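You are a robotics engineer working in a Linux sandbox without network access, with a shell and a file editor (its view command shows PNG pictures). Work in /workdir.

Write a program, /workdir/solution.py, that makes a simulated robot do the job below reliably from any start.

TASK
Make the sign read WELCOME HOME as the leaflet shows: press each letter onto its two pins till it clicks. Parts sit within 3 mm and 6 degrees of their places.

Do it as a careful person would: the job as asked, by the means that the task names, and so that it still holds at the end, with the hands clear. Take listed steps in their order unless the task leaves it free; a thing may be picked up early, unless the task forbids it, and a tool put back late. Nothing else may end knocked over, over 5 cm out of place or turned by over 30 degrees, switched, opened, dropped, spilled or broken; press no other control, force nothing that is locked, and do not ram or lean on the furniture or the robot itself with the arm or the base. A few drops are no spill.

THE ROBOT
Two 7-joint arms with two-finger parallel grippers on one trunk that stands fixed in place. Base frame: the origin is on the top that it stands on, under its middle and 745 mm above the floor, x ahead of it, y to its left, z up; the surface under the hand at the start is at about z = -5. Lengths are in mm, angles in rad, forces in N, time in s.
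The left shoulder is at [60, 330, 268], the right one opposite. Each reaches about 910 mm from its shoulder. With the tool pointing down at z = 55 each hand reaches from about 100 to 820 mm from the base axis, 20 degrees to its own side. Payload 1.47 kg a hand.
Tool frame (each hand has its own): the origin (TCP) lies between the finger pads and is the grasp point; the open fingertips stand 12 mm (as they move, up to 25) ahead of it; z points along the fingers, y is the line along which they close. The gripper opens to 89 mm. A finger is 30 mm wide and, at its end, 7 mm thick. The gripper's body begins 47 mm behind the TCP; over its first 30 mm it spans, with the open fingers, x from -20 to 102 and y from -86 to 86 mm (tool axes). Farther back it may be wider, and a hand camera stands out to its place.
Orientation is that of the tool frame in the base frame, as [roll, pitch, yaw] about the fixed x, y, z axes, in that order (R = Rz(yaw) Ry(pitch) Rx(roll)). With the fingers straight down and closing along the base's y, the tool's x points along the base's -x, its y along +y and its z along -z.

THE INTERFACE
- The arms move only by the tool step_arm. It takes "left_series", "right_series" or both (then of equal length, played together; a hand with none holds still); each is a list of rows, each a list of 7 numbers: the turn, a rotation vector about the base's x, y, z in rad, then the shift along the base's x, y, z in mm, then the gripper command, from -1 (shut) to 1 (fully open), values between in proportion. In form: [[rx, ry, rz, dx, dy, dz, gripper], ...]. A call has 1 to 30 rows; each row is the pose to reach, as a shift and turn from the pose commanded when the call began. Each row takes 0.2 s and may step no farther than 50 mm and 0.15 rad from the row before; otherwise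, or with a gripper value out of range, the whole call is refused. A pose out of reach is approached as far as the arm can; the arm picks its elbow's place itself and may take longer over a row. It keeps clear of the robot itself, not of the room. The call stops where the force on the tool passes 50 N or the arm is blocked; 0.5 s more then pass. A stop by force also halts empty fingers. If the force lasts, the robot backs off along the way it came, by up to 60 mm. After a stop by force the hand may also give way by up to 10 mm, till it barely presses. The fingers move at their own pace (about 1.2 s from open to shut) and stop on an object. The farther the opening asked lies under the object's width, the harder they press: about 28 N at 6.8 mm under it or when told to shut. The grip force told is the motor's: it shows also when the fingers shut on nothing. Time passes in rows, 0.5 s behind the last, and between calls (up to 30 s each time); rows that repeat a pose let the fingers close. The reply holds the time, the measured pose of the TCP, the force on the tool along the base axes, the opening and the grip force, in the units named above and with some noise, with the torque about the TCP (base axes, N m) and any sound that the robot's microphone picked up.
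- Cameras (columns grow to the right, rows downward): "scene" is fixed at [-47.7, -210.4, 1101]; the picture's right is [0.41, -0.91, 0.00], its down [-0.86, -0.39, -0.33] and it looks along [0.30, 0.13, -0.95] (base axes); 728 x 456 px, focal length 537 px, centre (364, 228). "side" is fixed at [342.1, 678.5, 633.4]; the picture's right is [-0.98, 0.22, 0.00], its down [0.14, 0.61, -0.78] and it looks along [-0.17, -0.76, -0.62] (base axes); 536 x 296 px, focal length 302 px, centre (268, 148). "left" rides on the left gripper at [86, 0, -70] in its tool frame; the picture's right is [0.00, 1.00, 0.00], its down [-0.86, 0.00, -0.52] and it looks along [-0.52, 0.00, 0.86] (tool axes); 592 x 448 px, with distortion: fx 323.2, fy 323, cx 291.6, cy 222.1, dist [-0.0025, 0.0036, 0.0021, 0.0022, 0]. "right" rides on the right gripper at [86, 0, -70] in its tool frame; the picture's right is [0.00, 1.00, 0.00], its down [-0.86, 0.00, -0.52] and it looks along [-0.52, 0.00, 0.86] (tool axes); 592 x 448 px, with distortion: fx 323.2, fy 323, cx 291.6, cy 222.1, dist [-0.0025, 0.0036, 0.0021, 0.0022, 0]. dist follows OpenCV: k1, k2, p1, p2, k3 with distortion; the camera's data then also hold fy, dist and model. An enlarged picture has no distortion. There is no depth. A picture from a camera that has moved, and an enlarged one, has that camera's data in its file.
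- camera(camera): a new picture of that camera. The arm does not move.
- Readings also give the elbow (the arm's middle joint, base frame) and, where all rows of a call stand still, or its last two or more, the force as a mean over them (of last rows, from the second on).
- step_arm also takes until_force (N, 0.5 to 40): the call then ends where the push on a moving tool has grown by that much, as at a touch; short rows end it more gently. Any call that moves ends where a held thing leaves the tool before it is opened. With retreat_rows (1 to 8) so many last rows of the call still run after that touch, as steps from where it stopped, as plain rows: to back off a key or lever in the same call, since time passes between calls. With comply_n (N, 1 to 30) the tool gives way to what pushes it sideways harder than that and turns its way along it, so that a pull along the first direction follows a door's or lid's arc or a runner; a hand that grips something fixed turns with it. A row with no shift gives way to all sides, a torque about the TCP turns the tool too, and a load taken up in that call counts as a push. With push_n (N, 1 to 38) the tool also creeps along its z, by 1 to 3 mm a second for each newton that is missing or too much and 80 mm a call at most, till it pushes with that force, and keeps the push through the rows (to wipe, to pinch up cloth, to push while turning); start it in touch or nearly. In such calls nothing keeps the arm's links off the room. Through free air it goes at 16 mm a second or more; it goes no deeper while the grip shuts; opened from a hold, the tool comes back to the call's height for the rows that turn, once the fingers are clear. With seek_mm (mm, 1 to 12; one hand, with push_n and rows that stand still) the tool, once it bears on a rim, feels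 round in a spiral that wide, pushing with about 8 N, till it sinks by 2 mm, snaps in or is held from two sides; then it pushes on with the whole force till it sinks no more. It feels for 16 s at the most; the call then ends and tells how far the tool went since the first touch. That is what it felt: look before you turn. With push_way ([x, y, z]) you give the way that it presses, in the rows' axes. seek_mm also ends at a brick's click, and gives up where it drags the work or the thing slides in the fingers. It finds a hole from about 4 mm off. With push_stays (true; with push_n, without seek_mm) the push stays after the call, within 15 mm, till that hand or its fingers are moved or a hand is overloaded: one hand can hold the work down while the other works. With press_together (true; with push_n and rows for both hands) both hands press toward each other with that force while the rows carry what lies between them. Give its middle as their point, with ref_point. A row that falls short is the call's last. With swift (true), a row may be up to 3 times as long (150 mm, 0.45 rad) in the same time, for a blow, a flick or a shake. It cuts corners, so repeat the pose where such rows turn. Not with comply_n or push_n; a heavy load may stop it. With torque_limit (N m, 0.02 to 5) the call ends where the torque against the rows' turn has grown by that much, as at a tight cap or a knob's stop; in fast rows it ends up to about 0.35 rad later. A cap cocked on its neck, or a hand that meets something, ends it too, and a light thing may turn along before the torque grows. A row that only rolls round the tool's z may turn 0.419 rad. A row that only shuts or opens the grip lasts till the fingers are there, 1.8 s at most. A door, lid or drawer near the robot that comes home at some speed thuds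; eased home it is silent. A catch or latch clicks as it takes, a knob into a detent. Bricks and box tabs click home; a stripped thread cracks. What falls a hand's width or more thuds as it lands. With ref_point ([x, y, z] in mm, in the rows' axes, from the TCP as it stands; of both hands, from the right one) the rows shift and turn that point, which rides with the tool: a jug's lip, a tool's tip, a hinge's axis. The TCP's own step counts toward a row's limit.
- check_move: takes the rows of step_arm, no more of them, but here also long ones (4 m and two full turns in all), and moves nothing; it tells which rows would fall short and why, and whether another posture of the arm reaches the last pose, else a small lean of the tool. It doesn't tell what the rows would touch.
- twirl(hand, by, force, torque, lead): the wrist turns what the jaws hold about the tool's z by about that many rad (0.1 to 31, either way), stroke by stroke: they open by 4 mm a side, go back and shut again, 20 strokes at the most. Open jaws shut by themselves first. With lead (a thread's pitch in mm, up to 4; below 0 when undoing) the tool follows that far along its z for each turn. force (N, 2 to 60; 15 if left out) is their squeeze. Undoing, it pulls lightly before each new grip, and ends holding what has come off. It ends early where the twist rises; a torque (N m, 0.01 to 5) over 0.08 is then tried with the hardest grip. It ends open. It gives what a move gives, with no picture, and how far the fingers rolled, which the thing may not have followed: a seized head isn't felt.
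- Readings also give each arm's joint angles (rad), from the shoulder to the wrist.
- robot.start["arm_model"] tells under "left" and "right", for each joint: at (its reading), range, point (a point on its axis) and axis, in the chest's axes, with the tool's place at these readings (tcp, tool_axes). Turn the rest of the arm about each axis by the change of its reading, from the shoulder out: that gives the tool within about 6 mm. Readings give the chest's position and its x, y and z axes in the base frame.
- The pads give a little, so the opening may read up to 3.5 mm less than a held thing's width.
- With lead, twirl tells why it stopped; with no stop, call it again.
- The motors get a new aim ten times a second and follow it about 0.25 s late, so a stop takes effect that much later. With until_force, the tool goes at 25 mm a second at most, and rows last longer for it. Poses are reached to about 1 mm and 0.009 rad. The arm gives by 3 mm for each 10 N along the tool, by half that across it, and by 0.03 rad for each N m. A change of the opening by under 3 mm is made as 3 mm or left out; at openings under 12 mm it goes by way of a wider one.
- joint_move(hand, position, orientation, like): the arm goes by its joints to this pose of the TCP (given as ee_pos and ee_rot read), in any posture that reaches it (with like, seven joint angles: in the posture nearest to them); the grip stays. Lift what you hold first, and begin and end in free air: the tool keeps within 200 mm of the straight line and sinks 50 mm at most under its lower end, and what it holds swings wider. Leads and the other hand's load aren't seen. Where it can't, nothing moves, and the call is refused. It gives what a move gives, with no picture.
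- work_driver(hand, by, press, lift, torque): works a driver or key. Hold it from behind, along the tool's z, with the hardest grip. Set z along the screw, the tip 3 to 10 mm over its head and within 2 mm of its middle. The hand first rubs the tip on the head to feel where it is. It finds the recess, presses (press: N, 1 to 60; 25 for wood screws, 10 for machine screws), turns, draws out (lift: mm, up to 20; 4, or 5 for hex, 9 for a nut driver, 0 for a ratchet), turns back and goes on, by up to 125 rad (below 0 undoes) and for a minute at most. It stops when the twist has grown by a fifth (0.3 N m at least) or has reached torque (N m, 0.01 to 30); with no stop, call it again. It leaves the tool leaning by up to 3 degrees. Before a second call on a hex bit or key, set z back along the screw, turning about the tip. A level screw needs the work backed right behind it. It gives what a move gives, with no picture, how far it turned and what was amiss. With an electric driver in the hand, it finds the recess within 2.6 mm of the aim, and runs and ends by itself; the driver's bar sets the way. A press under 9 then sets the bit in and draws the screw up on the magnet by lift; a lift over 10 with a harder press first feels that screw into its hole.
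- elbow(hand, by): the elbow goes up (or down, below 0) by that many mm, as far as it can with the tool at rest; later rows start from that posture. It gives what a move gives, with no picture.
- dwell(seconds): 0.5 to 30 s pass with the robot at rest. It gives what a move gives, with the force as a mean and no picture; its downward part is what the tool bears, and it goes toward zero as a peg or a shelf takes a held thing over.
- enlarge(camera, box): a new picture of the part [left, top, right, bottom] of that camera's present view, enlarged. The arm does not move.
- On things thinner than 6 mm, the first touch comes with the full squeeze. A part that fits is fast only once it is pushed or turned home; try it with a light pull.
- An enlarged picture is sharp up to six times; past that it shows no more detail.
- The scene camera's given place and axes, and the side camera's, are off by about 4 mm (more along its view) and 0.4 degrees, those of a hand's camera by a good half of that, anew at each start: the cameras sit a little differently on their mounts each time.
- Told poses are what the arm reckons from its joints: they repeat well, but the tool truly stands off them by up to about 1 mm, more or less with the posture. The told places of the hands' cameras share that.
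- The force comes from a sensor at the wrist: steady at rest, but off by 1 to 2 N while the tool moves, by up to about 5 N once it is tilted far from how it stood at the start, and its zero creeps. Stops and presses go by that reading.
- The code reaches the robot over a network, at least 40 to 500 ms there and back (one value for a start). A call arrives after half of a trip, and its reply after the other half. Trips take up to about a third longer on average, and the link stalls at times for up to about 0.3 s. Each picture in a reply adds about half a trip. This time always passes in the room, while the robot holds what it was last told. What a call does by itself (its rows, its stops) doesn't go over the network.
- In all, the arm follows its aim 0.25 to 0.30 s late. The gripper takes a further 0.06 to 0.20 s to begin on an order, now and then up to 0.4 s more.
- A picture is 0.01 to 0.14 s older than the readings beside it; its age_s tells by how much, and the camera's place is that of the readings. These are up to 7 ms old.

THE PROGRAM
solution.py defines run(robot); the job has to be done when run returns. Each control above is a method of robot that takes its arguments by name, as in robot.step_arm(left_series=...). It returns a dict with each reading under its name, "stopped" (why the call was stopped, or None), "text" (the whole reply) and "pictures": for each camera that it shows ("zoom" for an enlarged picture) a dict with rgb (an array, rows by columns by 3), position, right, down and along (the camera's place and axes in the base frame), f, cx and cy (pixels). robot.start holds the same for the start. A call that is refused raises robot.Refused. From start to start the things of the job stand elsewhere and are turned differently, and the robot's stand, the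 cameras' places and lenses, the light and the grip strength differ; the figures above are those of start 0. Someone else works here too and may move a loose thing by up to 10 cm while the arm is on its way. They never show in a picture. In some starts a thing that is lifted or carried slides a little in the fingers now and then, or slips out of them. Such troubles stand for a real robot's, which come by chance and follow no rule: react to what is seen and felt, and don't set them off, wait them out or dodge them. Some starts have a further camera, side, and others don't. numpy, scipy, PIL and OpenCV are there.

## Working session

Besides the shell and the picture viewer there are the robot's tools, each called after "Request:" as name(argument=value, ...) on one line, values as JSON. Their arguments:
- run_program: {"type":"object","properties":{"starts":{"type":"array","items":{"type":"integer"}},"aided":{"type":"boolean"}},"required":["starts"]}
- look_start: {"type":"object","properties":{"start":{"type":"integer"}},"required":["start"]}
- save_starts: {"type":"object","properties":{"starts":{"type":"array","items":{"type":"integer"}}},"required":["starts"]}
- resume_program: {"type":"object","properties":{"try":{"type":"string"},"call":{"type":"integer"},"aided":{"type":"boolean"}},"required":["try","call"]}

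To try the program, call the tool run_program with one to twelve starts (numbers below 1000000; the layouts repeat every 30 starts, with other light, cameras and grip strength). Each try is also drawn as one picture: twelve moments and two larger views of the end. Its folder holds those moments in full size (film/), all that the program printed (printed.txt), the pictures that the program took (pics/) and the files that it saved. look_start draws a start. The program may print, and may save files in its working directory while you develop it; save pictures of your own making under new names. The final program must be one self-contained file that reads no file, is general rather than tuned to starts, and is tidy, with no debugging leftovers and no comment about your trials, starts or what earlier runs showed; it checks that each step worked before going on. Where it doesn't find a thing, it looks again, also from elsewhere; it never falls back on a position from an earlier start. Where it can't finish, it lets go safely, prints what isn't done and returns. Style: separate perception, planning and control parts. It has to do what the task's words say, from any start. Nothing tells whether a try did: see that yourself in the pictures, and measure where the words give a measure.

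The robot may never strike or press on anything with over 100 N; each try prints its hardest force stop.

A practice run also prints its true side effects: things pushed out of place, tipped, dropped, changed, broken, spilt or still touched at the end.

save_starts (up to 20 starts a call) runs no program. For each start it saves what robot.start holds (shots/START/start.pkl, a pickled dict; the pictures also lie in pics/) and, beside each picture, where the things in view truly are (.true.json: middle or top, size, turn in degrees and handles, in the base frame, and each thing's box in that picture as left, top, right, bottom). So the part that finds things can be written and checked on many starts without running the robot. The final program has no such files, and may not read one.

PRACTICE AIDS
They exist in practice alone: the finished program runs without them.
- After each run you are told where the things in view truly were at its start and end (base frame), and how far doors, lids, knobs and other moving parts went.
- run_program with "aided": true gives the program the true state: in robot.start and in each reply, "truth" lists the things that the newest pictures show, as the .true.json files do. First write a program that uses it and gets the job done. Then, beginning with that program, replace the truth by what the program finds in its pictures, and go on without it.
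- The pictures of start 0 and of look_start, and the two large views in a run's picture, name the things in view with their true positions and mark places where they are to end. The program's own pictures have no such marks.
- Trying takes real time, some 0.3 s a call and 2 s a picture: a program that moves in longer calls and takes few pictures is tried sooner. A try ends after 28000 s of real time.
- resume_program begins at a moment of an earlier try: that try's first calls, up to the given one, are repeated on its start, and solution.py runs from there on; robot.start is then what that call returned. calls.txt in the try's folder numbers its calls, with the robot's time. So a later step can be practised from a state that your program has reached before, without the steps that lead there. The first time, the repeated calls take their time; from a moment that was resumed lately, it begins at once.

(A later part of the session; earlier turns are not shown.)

```bash
cd /workdir && cat src/24_world.py src/40_control.py
```

```text
class World:
    """What is known of the things on the table."""

    def __init__(self, table, leaflet, board):
        self.table, self.leaflet, self.board = table, leaflet, board
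        self.loose = []
        self.filled = []
        self.tumbled = []
        self.refused = {hand: [] for hand in HANDS}
        self.cells = apply(table, at_height(grid(*[np.arange(30 - h, h - 20, 30) for h in TABLE_HALF])))
        self.cells += (0, 0, LETTER_THICKNESS)
        feet = np.array([(0, 0, 0)] + [SHOULDER * MIRROR[hand] * (1, 1, 0) for hand in HANDS])
        self.cells = self.cells[(distance_to(self.leaflet_body(), self.cells) > 20)
                                & (np.linalg.norm(self.cells[:, None] - feet, axis=2).min(1) > 80)]
        self.unseen = np.ones(len(self.cells), bool)

    def set_board(self, board):
        """Takes a new pose of the board, which also tells how high the table is."""
        self.board = board
        self.table[2, 3] = self.leaflet[2, 3] = board[2, 3] - BOARD_THICKNESS

    def seat(self, slot):
        return self.board @ slot.pose

    def loose_of(self, shape):
        return [letter for letter in self.loose if letter.shape is shape]

    def free_pins(self):
        return np.array([slot.pins for slot in SLOTS if slot not in self.filled]).reshape(-1, 3)

    def leaflet_body(self):
        half_x, half_y = LEAFLET_HALF
        return solid(self.leaflet, [(1, 0, 0, half_x), (-1, 0, 0, half_x), (0, 1, 0, half_y),
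                                    (0, 0, 1, LEAFLET_CORNERS[:, 2].max() + 2),
                                    (*SHEET[:3, 2], SHEET[:3, 2] @ SHEET[:3, 3])])

    def walls(self):
        return [solid(self.table, [(-x, -y, 0, -np.abs((x, y)) @ TABLE_HALF - gap)])
                for (x, y), gap in WALL_GAPS.items()]

    def low_things(self, without=()):
        """The solids that stand on the table: plates, the board with its border, and letters."""
        half_x, half_y = BOARD_HALF
        rim = BORDER_WIDTH / 2
        things = [box(shift(*(SHOULDER * MIRROR[hand])[:2], -PLATE_HALF[2]), PLATE_HALF) for hand in HANDS]
        things.append(box(self.board @ shift(z=-BOARD_THICKNESS), (half_x, half_y, BOARD_THICKNESS)))
        for side in (-1, 1):
            things.append(box(self.board @ shift(x=side * (half_x - rim)), (rim, half_y, BORDER_HEIGHT)))
            things.append(box(self.board @ shift(y=side * (half_y - rim)), (half_x, rim, BORDER_HEIGHT)))
        things += [slot.shape.body(self.seat(slot)) for slot in self.filled if slot not in without]
        return things + [letter.shape.body(letter.pose) for letter in self.loose if letter not in without]

    def on_board(self, pose):
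        return (np.abs((inverse(self.board) @ pose)[:2, 3]) < BOARD_HALF).all()

    def lies_ready(self, pose):
        """Whether a letter in this pose lies face up on the bare table."""
        height = pose[2, 3] - self.table[2, 3]
        return pose[2, 2] > 0.995 and height < LETTER_THICKNESS + 8 and not self.on_board(pose)

    def lacks(self, shape):
        """Whether fewer letters of a shape are known to lie ready than the sign still needs."""
        needed = sum(slot.shape is shape and slot not in self.filled for slot in SLOTS)
        return sum(self.lies_ready(letter.pose) for letter in self.loose_of(shape)) < needed

    def note_tumble(self, shape):
        if shape not in self.tumbled:
            self.tumbled.append(shape)

    def doubt(self, spot, radius):
        self.unseen |= np.linalg.norm((self.cells - spot)[:, :2], axis=1) < radius

    def take_in(self, view):
        """Brings the loose letters, and what is still unseen, up to date with a picture.

        Returns the letters that it shows, each with its pose as seen from here.
        """
        seen = [with_likelier_side(view, letter) if letter.shape in self.tumbled else letter
                for letter in find_letters(view, self.table @ FLAT, TABLE_HALF) if not self.on_board(letter.pose)]
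        seen = distinct(seen + self.find_askew(view, seen))
        for letter, known in itertools.product(seen, self.loose):
            pose = letter.shape.nearest_fit(letter.pose, known.pose)
            if known.shape is letter.shape and apart(known.pose, pose) < 30 and angle_between(known.pose, pose) < 1.0:
                letter.pose = pose
        sightings = {next((known for known in self.loose_of(letter.shape) if known.detail > 1.3 * letter.detail
                           and apart(known.pose, letter.pose) < 6 / letter.detail), letter): letter.pose for letter in seen}
        self.loose = [*sightings] + [known for known in self.loose
                                     if all(apart(known.pose, letter.pose) > 30 for letter in seen)
                                     and not in_plain_view(view, known.pose[None, :3, 3], 38)[0]]
        self.unseen &= ~in_plain_view(view, self.cells, 30)
        return sightings

    def find_askew(self, view, flat):
        """The letters in a picture that have tumbled, and lie on the board, lean, stand or lie face down."""
        shapes = [shape for shape in self.tumbled if self.lacks(shape)]
        found = [fit_freely(view, known.shape, known.pose) for known in self.loose if not self.lies_ready(known.pose)]
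        spots = self.unexplained(view, [letter for letter in flat + found if letter.support > 0.93]) if shapes else []
        for spot, shape in itertools.product(spots, shapes):
            if view.scale(spot) > 0.9:
                level = (self.board if self.on_board(shift(*spot)) else self.table)[2, 3]
                found += find_leaning_letters(view, shape, spot) + find_standing_letters(view, shape, spot, level)
        if found: print('  askew', *[f'{l.shape.name} {middle_of(l.pose).round()} z{l.pose[2, 2]:.2f} s{l.support:.2f}' for l in distinct(found) if l.support > .6])  #DBG
        return [letter for letter in found if letter.support > (0.62 if lie_of(letter.pose) == ON_EDGE else 0.8)
                and letter.detail > 0.9 and not self.is_another(letter)]

    def unexplained(self, view, letters):
        """Spots of the table where a picture shows something pale that is none of these letters, nor a mounted one."""
        known = [apply(letter.pose, letter.shape.corners) for letter in letters]
        known += [apply(self.seat(slot), slot.shape.corners) for slot in self.filled]
        known += [at_height(rectangle(*PLATE_HALF[:2]) + (SHOULDER * MIRROR[hand])[:2]) for hand in HANDS]
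        return [spot for spot in pale_spots(view, self.table[2, 3] + 2 * LETTER_THICKNESS, known)
                if np.linalg.norm(self.cells - spot, axis=1).min() < 35]

    def is_another(self, letter):
        """Whether what looks like this letter is a mounted one, or a known one of another shape."""
        poses = [self.seat(slot) for slot in self.filled]
        poses += [known.pose for known in self.loose if known.shape is not letter.shape and known.support > letter.support]
        return any(np.linalg.norm(middle_of(letter.pose) - middle_of(pose)) < 11 for pose in poses)


def in_plain_view(view, spots, radius):
    rays = view.eye - spots
    steep = rays[:, 2] > 0.6 * np.linalg.norm(rays, axis=1)
    return steep & view.shows(spots[:, None] + at_height(np.r_[circle(radius), circle(radius / 2)])).all(1)


class Eyes:
    """Takes pictures, and keeps the world up to date with them."""

    AIMING_BOX = [20, 0, 572, 418]

    def __init__(self, robot, arms):
        self.robot, self.arms = robot, arms
        pictures = robot.start["pictures"]
        self.corrections = {hand: mount_correction(pictures[hand], arms.tool(hand), arms.opening(hand))[0]
                            for hand in HANDS}
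        views = {camera: self.view_of(camera, picture) for camera, picture in pictures.items()}
        self.hand_views = [self.view_of(hand, pictures[hand]) for hand in HANDS]
        leaflet, leaflet_score = find_leaflet(views.values(), TABLE_LEVEL)
        for view in views.values():
            view.hide(apply(leaflet, LEAFLET_CORNERS * 1.04))
        table, _ = find_table(views.values(), leaflet)
        board, board_score = find_board(views.values(), table)
        if min(leaflet_score, board_score) < 0.15:
            raise Trouble("the cameras show no board or no leaflet")
        self.world = World(table, leaflet, board)
        for camera in ("scene",) + HANDS:
            self.world.take_in(views[camera])

    def view_of(self, camera, picture):
        return View(picture, robot_spheres(self.arms.reading), self.corrections.get(camera))

    def picture(self, camera):
        return self.arms.listen(self.robot.camera(camera=camera))["pictures"][camera]

    def view(self, camera):
        view = self.view_of(camera, self.picture(camera))
        view.hide(apply(self.world.leaflet, LEAFLET_CORNERS * 1.01))
        return view

    def look(self, camera):
        return self.world.take_in(self.view(camera))

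    def close_up(self, hand):
        """The fingers, what they hold and what lies before them."""
        self.arms.rest()
        picture = self.arms.listen(self.robot.enlarge(camera=hand, box=self.AIMING_BOX))["pictures"]["zoom"]
        return View(picture, correction=self.corrections[hand])

    def spot_board(self):
        """Finds about where the board lies now."""
        board, score = find_board([self.view("scene")], self.world.table)
        if score > 0.15:
            self.world.set_board(min(board, board @ shift(yaw=np.pi), key=lambda way: angle_between(way, self.world.board)))

    def locate_board(self, hand, ways_round):
        """Finds the board's exact pose, and which way round it lies, from its pins."""
        picture, world = self.picture(hand), self.world
        view, pins = self.view_of(hand, picture), world.free_pins()
        self.hand_views.append(self.view_of(hand, picture))
        feet = find_pins(view, world.board[2, 3])
        turns = grid(ways_round, np.radians(np.arange(-6, 6.1, 1.5))).sum(1)
        board, count = match_pins(view, feet, world.board, pins, turns, 30)
        print('locate', len(feet), count)  #DBG
        if count < max(2, 0.55 * len(pins)):
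            return False
        world.set_board(fit_pins(view, feet, board, pins, np.ones(len(pins)), (5.0, 0.1))[0])
        view.hide(apply(world.leaflet, LEAFLET_CORNERS * 1.04))
        world.take_in(view)
        return True

    def locate_leaflet(self):
        leaflet, score = find_leaflet(self.hand_views, self.world.table[2, 3], self.world.leaflet)
        if score > 0.12:
            self.world.leaflet = leaflet

    def locate_seat(self, view, slot):
        """Where a slot's letter has to go, as this very picture shows its two pins."""
        world = self.world
        pins, feet = world.free_pins(), find_pins(view, world.board[2, 3])
        own = np.linalg.norm(pins[:, None] - slot.pins, axis=2).min(1) < 0.1
        board, count = match_pins(view, feet, world.board, pins, [0.0], 10)
        if count < max(2, len(feet) - 1):
            return None
        board, misses = fit_pins(view, feet, board, pins, np.where(own, 0.8, 0.4), (0.7, 0.008))
        print('  seat', len(feet), count, 'miss', misses[own], 'moved', (board @ slot.pose - world.seat(slot))[:3, 3], round(np.degrees(yaw_of(board) - yaw_of(world.board)), 2))  #DBG
        if misses[own].max() > 0.8 and (misses < 1.2).sum() < 4:
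            return None
        world.set_board(board)
        return world.seat(slot)

    def shows_mounted(self, view, slot):
        seat = self.world.seat(slot)
        pose, support = fit_letter(view, slot.shape, seat, (3, 3, 3, 0.02, 0.02, 0.05))
        print('  mounted', slot.shape.name, round(support, 2), (pose - seat)[:3, 3], round(angle_between(pose, seat), 3))  #DBG
        return support > 0.7 and np.linalg.norm((pose - seat)[:3, 3]) < 6 and angle_between(pose, seat) < 0.06


# ======================================================================================
# Control
# ======================================================================================

class Arms:
    """Moves the arms, and keeps their latest readings, what they hold and the sounds heard."""

    SHUT = 0.0

    def __init__(self, robot):
        self.robot, self.reading = robot, robot.start
        self.asked = {hand: self.opening(hand) for hand in HANDS}
        self.load = None
        self.sounds = ""

    def tool(self, hand):
        return make_pose(Rotation.from_euler("xyz", self.reading[hand + "_ee_rot"]).as_matrix(),
                         self.reading[hand + "_ee_pos"])

    def joints(self, hand):
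        return np.array(self.reading[hand + "_joint angles"])

    def opening(self, hand):
        return float(self.reading[hand + "_grip_width"])

    def load_pose(self):
        return self.tool(self.load.hand) @ inverse(self.load.tool)

    def load_is_lost(self):
        return self.load is not None and self.opening(self.load.hand) < self.load.grip.width - 8

    def clicked(self):
        return "snap" in self.sounds or "click" in self.sounds

    def listen(self, reply):
        self.sounds += str(reply.get("heard", ""))
        if reply.get('heard'): print('  heard', reply['heard'], reply['time_s'])  #DBG
        return reply

    def call(self, control, **arguments):
        """Runs one of the robot's controls; tells why it stopped early, if it did."""
        try:
            self.reading = self.listen(control(**arguments))
        except self.robot.Refused as refusal:
            raise Refusal(f"the robot refused a move: {refusal}") from None
        if self.reading['stopped'] and 'as much as' not in self.reading['stopped'] and 'sank and bears' not in self.reading['stopped']: print('  STOP', self.reading['time_s'], self.reading['stopped'][:150])  #DBG
        if self.load_is_lost():
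            raise Trouble("it slipped out of the fingers")
        return self.reading["stopped"]

    def rest(self):
        self.call(self.robot.dwell, seconds=0.5)

    def follow(self, hand, changes, **options):
        """Runs rows of turns and shifts, all from where the tool stands now."""
        command = min(1.0, 2 * self.asked[hand] / FULL_OPENING - 1)
        rows = [[*map(float, change), command] for change in changes]
        return self.call(self.robot.step_arm, **{hand + "_series": rows}, **options)

    def step(self, hand, change, count, **options):
        """Turns and shifts the tool by `change` in so many even rows."""
        return self.follow(hand, np.outer(np.arange(1, count + 1) / count, change), **options)

    def set_fingers(self, hand, opening):
        if abs(opening - self.asked[hand]) > 1.0:
            self.asked[hand] = opening
            self.step(hand, np.zeros(6), 1)

    def way_to(self, hand, pose):
        now = self.tool(hand)
        return np.r_[turn_between(now, pose), pose[:3, 3] - now[:3, 3]]

    def head_for(self, hand, pose, stride, **options):
        way = self.way_to(hand, pose)
        count = np.ceil(max(np.linalg.norm(way[:3]) / 0.1, np.linalg.norm(way[3:]) / stride, 1))
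        return self.step(hand, way, int(min(count, 30)), **options)

    def expect_free(self, stopped):
        """Checks the outcome of a move that was to touch nothing."""
        if stopped and "left the tool" in stopped:
            self.rest()
        elif stopped:
            raise Trouble(stopped)

    def glide(self, hand, pose, within=3.0):
        """Takes the tool straight to a pose nearby, through free air."""
        for _ in range(4):
            if np.linalg.norm(self.way_to(hand, pose) * (30, 30, 90, 1, 1, 0.3)) < within:
                return
            self.expect_free(self.head_for(hand, pose, 15.0))
        if np.linalg.norm(self.way_to(hand, pose)[3:]) > 3.0:
            raise Trouble("the arm falls short of a pose")

    def feel_toward(self, hand, pose, force, stride=2.5):
        """Moves slowly toward a pose till the push grows by `force`; tells how far short of it the tool is."""
        self.head_for(hand, pose, stride, until_force=force)
        return float(np.linalg.norm(self.way_to(hand, pose)[3:]))

    def wiggle(self, hand):
        """Bears down lightly and rubs the load to and fro in a small star."""
        star = [(0, 0, 0.01 * np.sin(1.6 * k), 2.1 * np.cos(2.62 * k), 2.1 * np.sin(2.62 * k), 0) for k in range(6)]
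        self.follow(hand, [*np.repeat(star, 2, 0), np.zeros(6)], push_n=3.5, push_way=[0, 0, -1])

    def seek(self, hand):
        """Bears down lightly and feels round in a spiral till the load sinks in."""
        self.step(hand, np.zeros(6), 2, push_n=5.0, seek_mm=2.5, push_way=[0, 0, -1])

    def go_by_joints(self, hand, joints):
        pose = tool_poses(hand, joints[None])[0]
        q0 = self.joints(hand)  #DBG
        self.expect_free(self.call(self.robot.joint_move, hand=hand, like=joints.tolist(), position=pose[:3, 3].tolist(),
                                   orientation=Rotation.from_matrix(pose[:3, :3]).as_euler("xyz").tolist()))
        print('   jm', hand, pose[:3, 3].round(), joints, 'off', unlikeness(self.joints(hand), joints).max().round(), 'dq', np.abs(q0 - joints).max().round(2), 't', self.reading['time_s'])  #DBG
```

```bash
cd /workdir && cat src/50_task.py; cat dev/extra.py dev/drop.py; cat dev/e7.py
```

```text
# ======================================================================================
# Task
# ======================================================================================

class Job:
    TOUCH_FORCE, PIN_FORCE, PRESS_FORCE = 5.0, 4.0, 38.0
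    STEPS, ROUNDS = 24, 2

    def __init__(self, robot):
        self.arms = Arms(robot)
        self.eyes = Eyes(robot, self.arms)
        self.world = self.eyes.world
        self.planner = Planner(self.world, {hand: self.arms.joints(hand) for hand in HANDS})
        self.clicked = set()

    # Getting about

    def move(self, hand, goal):
        """Takes an arm to a posture, planning anew where a leg is refused or ends off the route."""
        arms = self.arms
        riding = hand_spheres(arms.opening(hand))
        laden = arms.load is not None and arms.load.hand == hand
        if laden:
            riding = np.r_[riding, arms.load.shape.spheres(inverse(arms.load.tool))]
        for care in range(5):
            if unlikeness(arms.joints(hand), goal).item() < 8:
                return
            room = Room(hand, self.world, arms.joints(OTHER[hand]))
            if all(self.reach(hand, stop) for stop in Router(room, riding, arms.joints(hand), goal, laden, care).route()):
                return
        self.world.refused[hand].append(goal)
        raise Trouble("the arm does not take the posture asked")

    def reach(self, hand, joints):
        try:
            self.arms.go_by_joints(hand, joints)
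        except Refusal:
            print('  REFUSED', self.arms.joints(hand), joints, agility(joints), __import__('sys').exc_info()[1])  #DBG
            return False
        return unlikeness(self.arms.joints(hand), joints).item() < 60

    def park(self, hand):
        if unlikeness(self.arms.joints(hand), self.planner.parking[hand]).item() > 40:
            self.move(hand, self.planner.parking[hand])

    def go_to(self, stance):
        self.park(OTHER[stance.hand])
        self.move(stance.hand, stance.joints)

    def rise(self, hand):
        """Takes a hand that is down among the things back to where it travels; straight up, over the board."""
        tool = self.arms.tool(hand)
        lack = self.world.table[2, 3] + self.planner.CARRY_HEIGHT + 20 - tool[2, 3]
        if lack > 8:
            self.arms.glide(hand, shift(z=lack + 5) @ tool if self.world.on_board(tool) else tool @ shift(z=-lack - 5))

    # Looking

    def look_from(self, stances):
        """Takes a hand's camera to the first of the stances that it can get to; returns its picture."""
        for stance in stances[:3]:
            with contextlib.suppress(Trouble):
                self.go_to(stance)
                self.arms.set_fingers(stance.hand, FULL_OPENING)
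                return self.eyes.view(stance.hand)
        return self.eyes.view("scene")

    def look_at(self, spot):
        points = spot + at_height(np.r_[circle(30, 6), circle(80, 6)])
        self.world.take_in(self.look_from(self.planner.viewpoints(spot, points, np.ones(len(points)), 225)))

    def survey_board(self, ways_round=(0.0,)):
        pins = apply(self.world.board, self.world.free_pins())
        for stance in self.planner.viewpoints(pins.mean(0), pins, np.ones(len(pins)), 270)[:6]:
            self.go_to(stance)
            if self.eyes.locate_board(stance.hand, ways_round):
                return True
        return False

    def find_board_anew(self, ways_round=(0.0,)):
        if self.arms.load:
            self.lay_down()
        for hand in HANDS:
            self.park(hand)
        self.eyes.spot_board()
        if not self.survey_board(ways_round):
            raise Trouble("the board's pins are not to be seen")

    def search(self, shape):
        """Looks for a letter: where the table is unseen, then where something pale shows, then everywhere."""
        world = self.world
        if world.loose_of(shape) or self.scan_table(shape, world.board[:3, 3], 14):
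            return
        for hand in HANDS:
            self.park(hand)
        view = self.eyes.view("scene")
        world.unseen[:] = True
        world.take_in(view)
        if world.loose_of(shape):
            return
        world.note_tumble(shape)
        for spot in world.unexplained(view, world.loose)[:5]:
            self.look_at(spot)
            if world.loose_of(shape):
                return
        for _ in range(2):
            if self.scan_table(shape, world.board[:3, 3], 16):
                return
            world.unseen[:] = True
        raise Impasse("no such letter is to be seen")

    def scan_table(self, shape, first, looks):
        """Looks over unseen parts of the table, from a first spot outward, till one more letter of a shape shows."""
        world, known = self.world, len(self.world.loose_of(shape))
        left = world.unseen.copy()
        for _ in range(looks):
            cells = world.cells[left & world.unseen]
            if len(world.loose_of(shape)) > known or not len(cells):
                break
            weights = np.exp(-np.linalg.norm(cells - first, axis=1) / 200)
            target = cells[(np.exp(-(spatial.distance.cdist(cells, cells) / 100) ** 2) @ weights).argmax()]
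            print(' search', shape.name, len(cells), target)  #DBG
            world.take_in(self.look_from(self.planner.viewpoints(target, cells, weights, 300)))
            left &= np.linalg.norm(world.cells - target, axis=1) > 45
        return len(world.loose_of(shape)) > known

    def find_fallen(self, shape, spot):
        """Looks for a letter that has slipped out over a spot."""
        world, known = self.world, len(self.world.loose_of(shape))
        world.note_tumble(shape)
        self.look_at(spot)
        if len(world.loose_of(shape)) <= known:
            unseen = world.unseen.copy()
            world.doubt(spot, 280)
            if self.scan_table(shape, spot, 8):
                world.unseen &= unseen

    def measure_load(self, least_support=0.75):
        """Sees how the letter lies in the fingers now; returns the picture."""
        arms, load = self.arms, self.arms.load
        view = self.eyes.close_up(load.hand)
        tool = arms.tool(load.hand)
        pose, support = find_held_letter(view, load.shape, tool, arms.opening(load.hand), arms.load_pose())
        print('  held', round(support, 2), (load.tool @ inverse(tool) @ pose)[:3, 3], np.degrees(turn_between(np.eye(4), load.tool @ inverse(tool) @ pose)), 'w', self.arms.opening(load.hand))  #DBG
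        if support < least_support:
            raise Trouble("it does not show in the fingers")
        arms.load = replace(load, tool=inverse(pose) @ tool)
        return view

    # Handling letters

    def pick(self, slot):
        world = self.world
        for _ in range(8):
            self.search(slot.shape)
            plan = self.planner.pick(slot)
            if not plan:
                for letter in world.loose_of(slot.shape):
                    letter.detail = 0.0
                    self.look_at(letter.pose[:3, 3])
                plan = self.planner.pick(slot)
            if not plan and world.loose_of(slot.shape):
                raise Impasse("the fingers cannot get round it")
            try:
                if plan and self.approach(*plan):
                    return
            except Trouble:
                if not self.arms.load:
                    self.planner.shun(plan[1])
                raise
        raise Trouble("it does not stay where it was seen")

    def approach(self, letter, hold, stance):
        """Goes over a letter, and grasps it if it still lies about as it did; tells whether so."""
        arms, world, planner = self.arms, self.world, self.planner
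        print(' pick', letter.pose[:3, 3], round(np.degrees(yaw_of(letter.pose))), hold.hand, (hold.shape.grips + [BY_THE_FACES]).index(hold.grip), 'lie', lie_of(letter.pose), 'lean', round(tilt_of(letter.pose @ hold.tool), 1), 'play', hold.play, 'cost', round(hold.cost, 1), round(stance.cost, 1))  #DBG
        if arms.asked[hold.hand] > hold.wide:
            arms.set_fingers(hold.hand, hold.wide)
        self.go_to(stance)
        arms.set_fingers(hold.hand, hold.wide)
        planned = letter.pose
        for seen, pose in self.eyes.look(hold.hand).items():
            if seen.shape is letter.shape and apart(pose, planned) < 20:
                print('  seen', pose[:3, 3], round(seen.support, 2), round(tilt_of(pose), 3))  #DBG
                seen.pose = as_it_stood(pose, planned) if lie_of(pose) == lie_of(planned) == ON_EDGE else pose
                stance = angle_between(seen.pose, planned) < 0.2 and planner.table_stance(
                    planner.room(hold.hand, seen), hold, seen.pose, hold.wide, arms.joints(hold.hand))
                if stance:
                    self.grasp(seen, hold, stance)
                return bool(stance)
        if letter in world.loose:
            world.loose.remove(letter)
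            world.doubt(planned[:3, 3], 60)
            raise Trouble("it does not show from over it")
        return False

    def grasp(self, letter, hold, stance):
        arms, hand = self.arms, hold.hand
        above, halfway, down = stance.poses
        arms.glide(hand, halfway, 1.5)
        if arms.feel_toward(hand, down, self.TOUCH_FORCE, 4.0) < 4.0:
            arms.set_fingers(hand, arms.SHUT)
            print('  grip', round(arms.opening(hand) - hold.grip.width, 1), arms.reading[hand + '_finger_force'], 'F', arms.reading[hand + '_wrist_force'], 'off', arms.way_to(hand, down)[3:])  #DBG
            if abs(arms.opening(hand) - hold.grip.width) < 3.5:
                arms.load = hold
                self.world.loose.remove(letter)
            else:
                arms.set_fingers(hand, hold.wide)
        else: print('  STOP short', arms.way_to(hand, down)[3:], arms.reading['text'][:1500])  #DBG
        arms.glide(hand, above)
        if not arms.load:
            raise Trouble("the fingers did not get hold of it")

    def let_go(self):
        load, self.arms.load = self.arms.load, None
        self.arms.set_fingers(load.hand, load.loose)

    def lay_down(self, slot=None):
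        """Lays the held letter on the table; with a slot, so that it can be taken in a hold that suits it."""
        arms, hand, shape = self.arms, self.arms.load.hand, self.arms.load.shape
        spot, stance = self.planner.lay_down(arms.load, arms.tool(hand)[:3, 3], slot)
        print(' lay', spot[:3, 3], round(stance.cost, 1))  #DBG
        self.go_to(stance)
        if arms.load.grip is not BY_THE_FACES:
            with contextlib.suppress(Trouble):
                self.measure_load()
        tool = spot @ arms.load.release @ arms.load.tool
        arms.glide(hand, shift(z=30) @ tool)
        if arms.feel_toward(hand, shift(z=-4) @ tool, 3.0) > 15:
            self.world.doubt(spot[:3, 3], 70)
            raise Trouble("something lies where it was to go")
        self.world.loose.append(Letter(shape, spot @ arms.load.rest, detail=1.0))
        self.let_go()
        arms.glide(hand, arms.tool(hand) @ shift(z=-25))
        arms.glide(hand, stance.poses[0])

    def mount(self, slot, stance):
        """Lines the held letter up with its pins, slides it onto them and lets go."""
        arms, hand = self.arms, stance.hand
        print(' mount', round(stance.cost, 1))  #DBG
        self.go_to(stance)
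        seat = self.eyes.locate_seat(self.measure_load(), slot)
        if seat is None:
            self.find_board_anew()
            raise Trouble("its pins were not where they had been")
        seat = slot.shape.nearest_fit(seat, arms.load_pose())
        tool = seat @ arms.load.tool
        arms.glide(hand, shift(z=self.planner.ENTRY_HEIGHT) @ tool, 0.8)
        print('  above', arms.way_to(hand, tool) * (57, 57, 57, 1, 1, 1))  #DBG
        arms.sounds = ""
        self.slide_on(hand, shift(z=1.0) @ tool)
        if not arms.clicked():
            self.measure_load(0.6)
            pose = arms.load_pose()
            print('  sits', (pose - seat)[:3, 3], np.degrees(turn_between(seat, pose)))  #DBG
            if apart(pose, seat) > 3.5 or (pose - seat)[2, 3] > 5.0 or angle_between(pose, seat) > 0.1:
                raise Trouble("it did not slide onto its pins")
        self.world.filled.append(slot)
        self.let_go()
        self.rise(hand)

    def slide_on(self, hand, tool):
        """Lowers the tool to a pose, working the held letter over the pins' tips where it catches on them."""
        arms = self.arms
        for ease in (arms.wiggle, arms.wiggle, arms.seek):
            arms.feel_toward(hand, tool, self.PIN_FORCE, 2.0)
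            print('  down', (inverse(tool) @ arms.tool(hand))[:3, 3], arms.reading[hand + '_wrist_force'])  #DBG
            if (arms.tool(hand) - tool)[2, 3] < 3.0:
                return
            ease(hand)

    def press(self, slot, hand):
        """Presses on a letter that sits on its pins till it clicks: between the pins, then over each."""
        arms = self.arms
        for share in (0.5, 0, 1, 0, 1):
            if arms.clicked():
                break
            stance = self.planner.press_stance(slot, share, hand)
            if stance:
                arms.set_fingers(stance.hand, arms.SHUT)
                self.go_to(stance)
                arms.glide(stance.hand, shift(z=10) @ stance.poses[1])
                arms.feel_toward(stance.hand, shift(z=-24) @ stance.poses[1], self.PRESS_FORCE, 1.0)
                print('  tip press', share, stance.hand, arms.way_to(stance.hand, stance.poses[1])[3:], arms.reading[stance.hand + '_wrist_force'], bool(arms.reading['stopped']))  #DBG
                arms.glide(stance.hand, stance.poses[0])
        if arms.clicked():
            self.clicked.add(slot)
        elif slot.shape.reversible and slot.shape in self.world.tumbled:
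            self.world.filled.remove(slot)
            self.world.loose.append(Letter(slot.shape, self.world.seat(slot) @ slot.shape.look_alikes[-1], detail=1.0))
            raise Trouble("it does not click, so it may have landed face down")
        else: print('  NO CLICK')  #DBG

    # The leaflet's steps

    def advance(self, slot, regrip):
        """Takes the next step toward having a slot's letter clicked onto its pins."""
        arms, planner = self.arms, self.planner
        if slot not in self.world.filled:
            if not arms.load:
                self.pick(slot)
            stance = None if regrip else planner.board_stance(planner.room(arms.load.hand), arms.load, slot)
            if not stance or stance.cost > min(planner.mounting_costs(slot).values()) + planner.REGRIP_COST:
                self.lay_down(slot)
                return False
            self.mount(slot, stance)
        self.press(slot, min(HANDS, key=lambda hand: apart(arms.tool(hand), self.world.seat(slot))))
        return True

    def recover(self):
        """Gets the hands clear after a trouble, and looks for a letter that has slipped out."""
        arms, lost = self.arms, None
        if arms.load_is_lost():
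            lost, spot, arms.load = arms.load, arms.load_pose()[:3, 3], None
        for hand in HANDS:
            self.rise(hand)
        if lost:
            spot[2] = self.world.table[2, 3] + LETTER_THICKNESS
            self.find_fallen(lost.shape, spot)

    def fill(self, slot):
        misses, self.arms.sounds = 0, ""
        for _ in range(self.STEPS):
            try:
                self.recover()
                misses = misses if self.arms.load else 0
                if self.advance(slot, regrip=misses >= 3):
                    return
            except Trouble as trouble:
                print(f"Trouble with {slot.name}: {trouble}.")
                misses += 1
                if isinstance(trouble, Impasse):
                    return
                if self.arms.load and not self.arms.load_is_lost():
                    self.planner.shun(self.arms.load)

    def put_away(self):
        """Lays down what is still held, and takes both hands clear."""
        for _ in range(3):
            with contextlib.suppress(Trouble):
                self.recover()
                if self.arms.load:
                    self.lay_down()
                for hand in HANDS:
                    self.park(hand)
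                return

    def inspect(self):
        """Looks the sign over; returns the slots whose letters do not show in their places."""
        world = self.world
        doubtful = list(world.filled)
        for distance in (260, 200, 160, 230):
            if doubtful:
                spots = np.array([world.seat(slot)[:3, 3] for slot in doubtful])
                view = self.look_from(self.planner.viewpoints(spots.mean(0), spots, np.ones(len(spots)), distance))
                doubtful = [slot for slot in doubtful if not self.eyes.shows_mounted(view, slot)]
        print('RESULT', len(world.filled) - len(doubtful), len(self.clicked), self.arms.reading['time_s'])  #DBG
        return doubtful

    def begin(self):
        either_way = (0.0, np.pi)
        if not self.survey_board(either_way):
            self.find_board_anew(either_way)
        self.eyes.locate_leaflet()
        print('board', self.world.board[:3, 3], np.degrees(yaw_of(self.world.board)), 'leaflet', self.world.leaflet[:3, 3], ''.join(l.shape.name for l in self.world.loose))  #DBG

    def to_do(self):
        return [slot for slot in SLOTS if slot not in self.clicked]

    def work(self):
        for _ in range(self.ROUNDS):
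            for slot in self.to_do():
                print('SLOT', slot.shape.name, self.arms.reading['time_s'])  #DBG
                self.fill(slot)
                if self.arms.load:
                    self.put_away()
            doubtful = self.inspect()
            self.world.filled = [slot for slot in self.world.filled if slot in self.clicked or slot not in doubtful]
            if not self.to_do():
                break
        if self.to_do():
            raise Trouble("no further try is left")
        if doubtful:
            raise Trouble(f"not seen in place: {', '.join(slot.name for slot in doubtful)}")


def run(robot):
    try:
        job = Job(robot)
    except Trouble as trouble:
        print(f"No letter is put on: {trouble}.")
        return
    try:
        job.begin()
        job.work()
        print("The sign reads WELCOME HOME.")
    except Trouble as trouble:
        print(f"Not clicked on: {', '.join(slot.name for slot in job.to_do()) or 'nothing'} ({trouble}).")
    job.put_away()
import pickle as _pk, os as _os, builtins as _b, time as _t
np.set_printoptions(precision=2,suppress=True,linewidth=200)
_now=[0]
_log=open('log.txt','w');_t0=_t.time()
def print(*a):
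    if str(a[0]).startswith('Trouble'): a=(a[0][13:].replace('letter ','',1).replace(' of WELCOME','w').replace(' of HOME','h'),_now[0])
    _b.print(*a,file=_log,flush=True)
    s=' '.join(map(str,a))
    if not s.startswith((' ','SLOT','board','locate')) or any(k in s for k in ('NO CLICK','hand on','arm on')): _b.print(s[:130])
def _dump(job):
    w,a=job.world,job.arms;l=a.load
    st=dict(t=a.reading['time_s'],w={k:getattr(w,k) for k in ('table','leaflet','board')},unseen=np.packbits(w.unseen),
        loose=[(x.shape.name,x.pose,x.support,x.detail) for x in w.loose],filled=[SLOTS.index(s) for s in w.filled],clicked=[SLOTS.index(s) for s in job.clicked],
        asked=dict(a.asked),load=l and (l.shape.name,l.hand,(l.shape.grips+[BY_THE_FACES]).index(l.grip),l.tool,l.cost,l.play,l.release,l.rest),tumbled=[s.name for s in w.tumbled],q={h:a.joints(h) for h in HANDS},sounds=a.sounds)
    with open('states.pkl','ab') as f: _pk.dump(st,f)
def _restore(job,folder,t):
    with open(folder+'/states.pkl','rb') as f:
        try:
            while True:
                s=_pk.load(f)
                if s['t']<=t+.01: st=s
        except EOFError: pass
    w,a=job.world,job.arms
    for k,v in st['w'].items(): setattr(w,k,v)
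    w.unseen=np.unpackbits(st['unseen'])[:len(w.cells)]>0
    w.loose=[Letter(SHAPES[n],*r) for n,*r in st['loose']];w.filled=[SLOTS[i] for i in st['filled']];job.clicked={SLOTS[i] for i in st['clicked']}
    a.asked=st['asked'];l=st['load'];a.sounds=st['sounds']
    a.load=l and Hold(SHAPES[l[0]],l[1],(SHAPES[l[0]].grips+[BY_THE_FACES])[l[2]],*(l[3:]+(FLAT,FLAT))[:5]);w.tumbled=[SHAPES[n] for n in st.get('tumbled','')]
    return st
_init,_call=Job.__init__,Arms.call
def _init2(self,robot): _init(self,robot);self.arms.job=self
def _call2(self,*a,**k):
    _dump(self.job)
    try: return _call(self,*a,**k)
    finally: _now[0]=self.reading['time_s']
Job.__init__,Arms.call=_init2,_call2
def resumed(robot,name):
    robot.start=_pk.load(open(f'/workdir/runs/{name}/start.pkl','rb'));_pk.dump(robot.start,open('start.pkl','wb'))
    r=robot.dwell(seconds=.5)
    job=Job(robot);job.arms.reading=r
    _restore(job,f'/workdir/runs/{name}',r['time_s']-.5);return job
_run=run
def run(robot):
    if robot.start.get('time_s',1)==0:
        _pk.dump(robot.start,open('start.pkl','wb'));_run(robot)
    else:
        job=resumed(robot,open('/workdir/dev/resume.txt').read().strip());job.work();job.put_away()
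    print('real',round(_t.time()-_t0),'cpu',round(_t.process_time()))

# test hooks: start-dependent deliberate drops and mislabelled letters
_mount,_fill=Job.mount,Job.fill;_done=set();_rng=[None]
def _R(job):
    if _rng[0] is None: _rng[0]=np.random.default_rng(int(abs(job.world.board[0,3])*1000))
    return _rng[0]
_plan={}
def _fill2(self,slot):
    if slot not in _plan:
        _plan[slot]='flip' if slot.shape.reversible and _R(self).random()<.25 and self.world.loose_of(slot.shape) else 'drop'
        if _plan[slot]=='flip':
            l=self.world.loose_of(slot.shape)[0];l.pose=l.pose@slot.shape.look_alikes[-1];self.world.note_tumble(slot.shape);print(' TEST flip')
    _fill(self,slot)
def _mount2(self,slot,stance):
    if _plan[slot]=='drop' and slot not in _done:
        _done.add(slot);a=self.arms;h=stance.hand;r=_R(self);T=a.tool(h)
        for _ in range(60):
            f=r.uniform(0,.9);P=shift(*(f*(stance.poses[0]-T)[:2,3]),25)@T@shift(yaw=r.uniform(-1.5,1.5))@turn((r.uniform(-.3,.3),-r.uniform(.6,1.35),0))
            st=self.planner.room(h).stance([P],80.)
            if st and st.cost<7:
                self.go_to(st);l,a.load=a.load,None;a.set_fingers(h,80.);a.load=l;print(' TEST drop',P[:3,3]);a.set_fingers(h,0.);break
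    _mount(self,slot,stance)
Job.mount,Job.fill=_mount2,_fill2
_print=print
def print(*a):
    if 'slipped' in str(a[0]): _b.print(*a,_now[0],file=_log,flush=True)
    else: _print(*a)
def run(robot):
    import re
    job=Job(robot);arms=job.arms
    for h in HANDS: job.park(h)
    res=[]
    def probe(hand,base,az,z,yaw,lean,r0=215,dr=5,tag=''):
        poses=[shift(*base,0,az)@shift(r0-dr*k,0,z)@turn((0,lean,0))@shift(yaw=yaw)@FINGERS_DOWN for k in range(29)]
        poses=[shift(z=60)@poses[0]]+poses
        g=2*arms.asked[hand]/FULL_OPENING-1
        try: r=robot.check_move(**{hand+'_series':[[*map(float,arms.way_to(hand,p)),min(g,1)] for p in poses]})
        except robot.Refused as e: print(' ref',e);return
        t=[l for l in r['text'].split('\n') if 'row' in l]
        print(' probe',tag,hand,az,z,round(yaw,2),lean,arms.asked[hand],' / '.join(t)[:260])
        res.append((tag,hand,base,az,z,yaw,lean,arms.asked[hand],poses,r['text']))
    B=SHOULDER[:2]
    room=job.planner.room('right')
    for yaw in (0,np.pi/2,np.pi*.9):
        P=shift(*B,0)@shift(220,0,130,yaw)@FINGERS_DOWN;q=postures('right',P);q=q[(abs(q[:,4])>2.5)&(abs(q[:,2])<1)]
        q=q[(abs(q[:,2])+abs(abs(q[:,4])-2.75)).argmin()];job.move('right',q)
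        for op in (63,20):
            arms.set_fingers('right',op)
            for z in (20,70,120): probe('right',B,0,z,yaw,0,tag='flip')
    job.park('right')
    for yaw in (0,.5,np.pi*.9):
        st=room.stance([shift(*B,0)@shift(260,0,130,yaw)@FINGERS_DOWN],63);job.move('right',st.joints);arms.set_fingers('right',63)
        for lean in (0,.2,.4,.6,.8):
            for z in (20,70): probe('right',B,0,z,yaw,lean,r0=250-100*lean,dr=5,tag='norm')
    job.park('right')
    room=job.planner.room('left')
    for yaw in (0,np.pi/2,np.pi):
        st=room.stance([shift(*B,0,.7)@shift(260,0,130,yaw)@FINGERS_DOWN],63)
        if not st: continue
        job.move('left',st.joints)
        for op in (63,20):
            arms.set_fingers('left',op)
            for z in (20,70): probe('left',B,.7,z,yaw,0,tag='other')
    _pk.dump(res,open('res.pkl','wb'))
```

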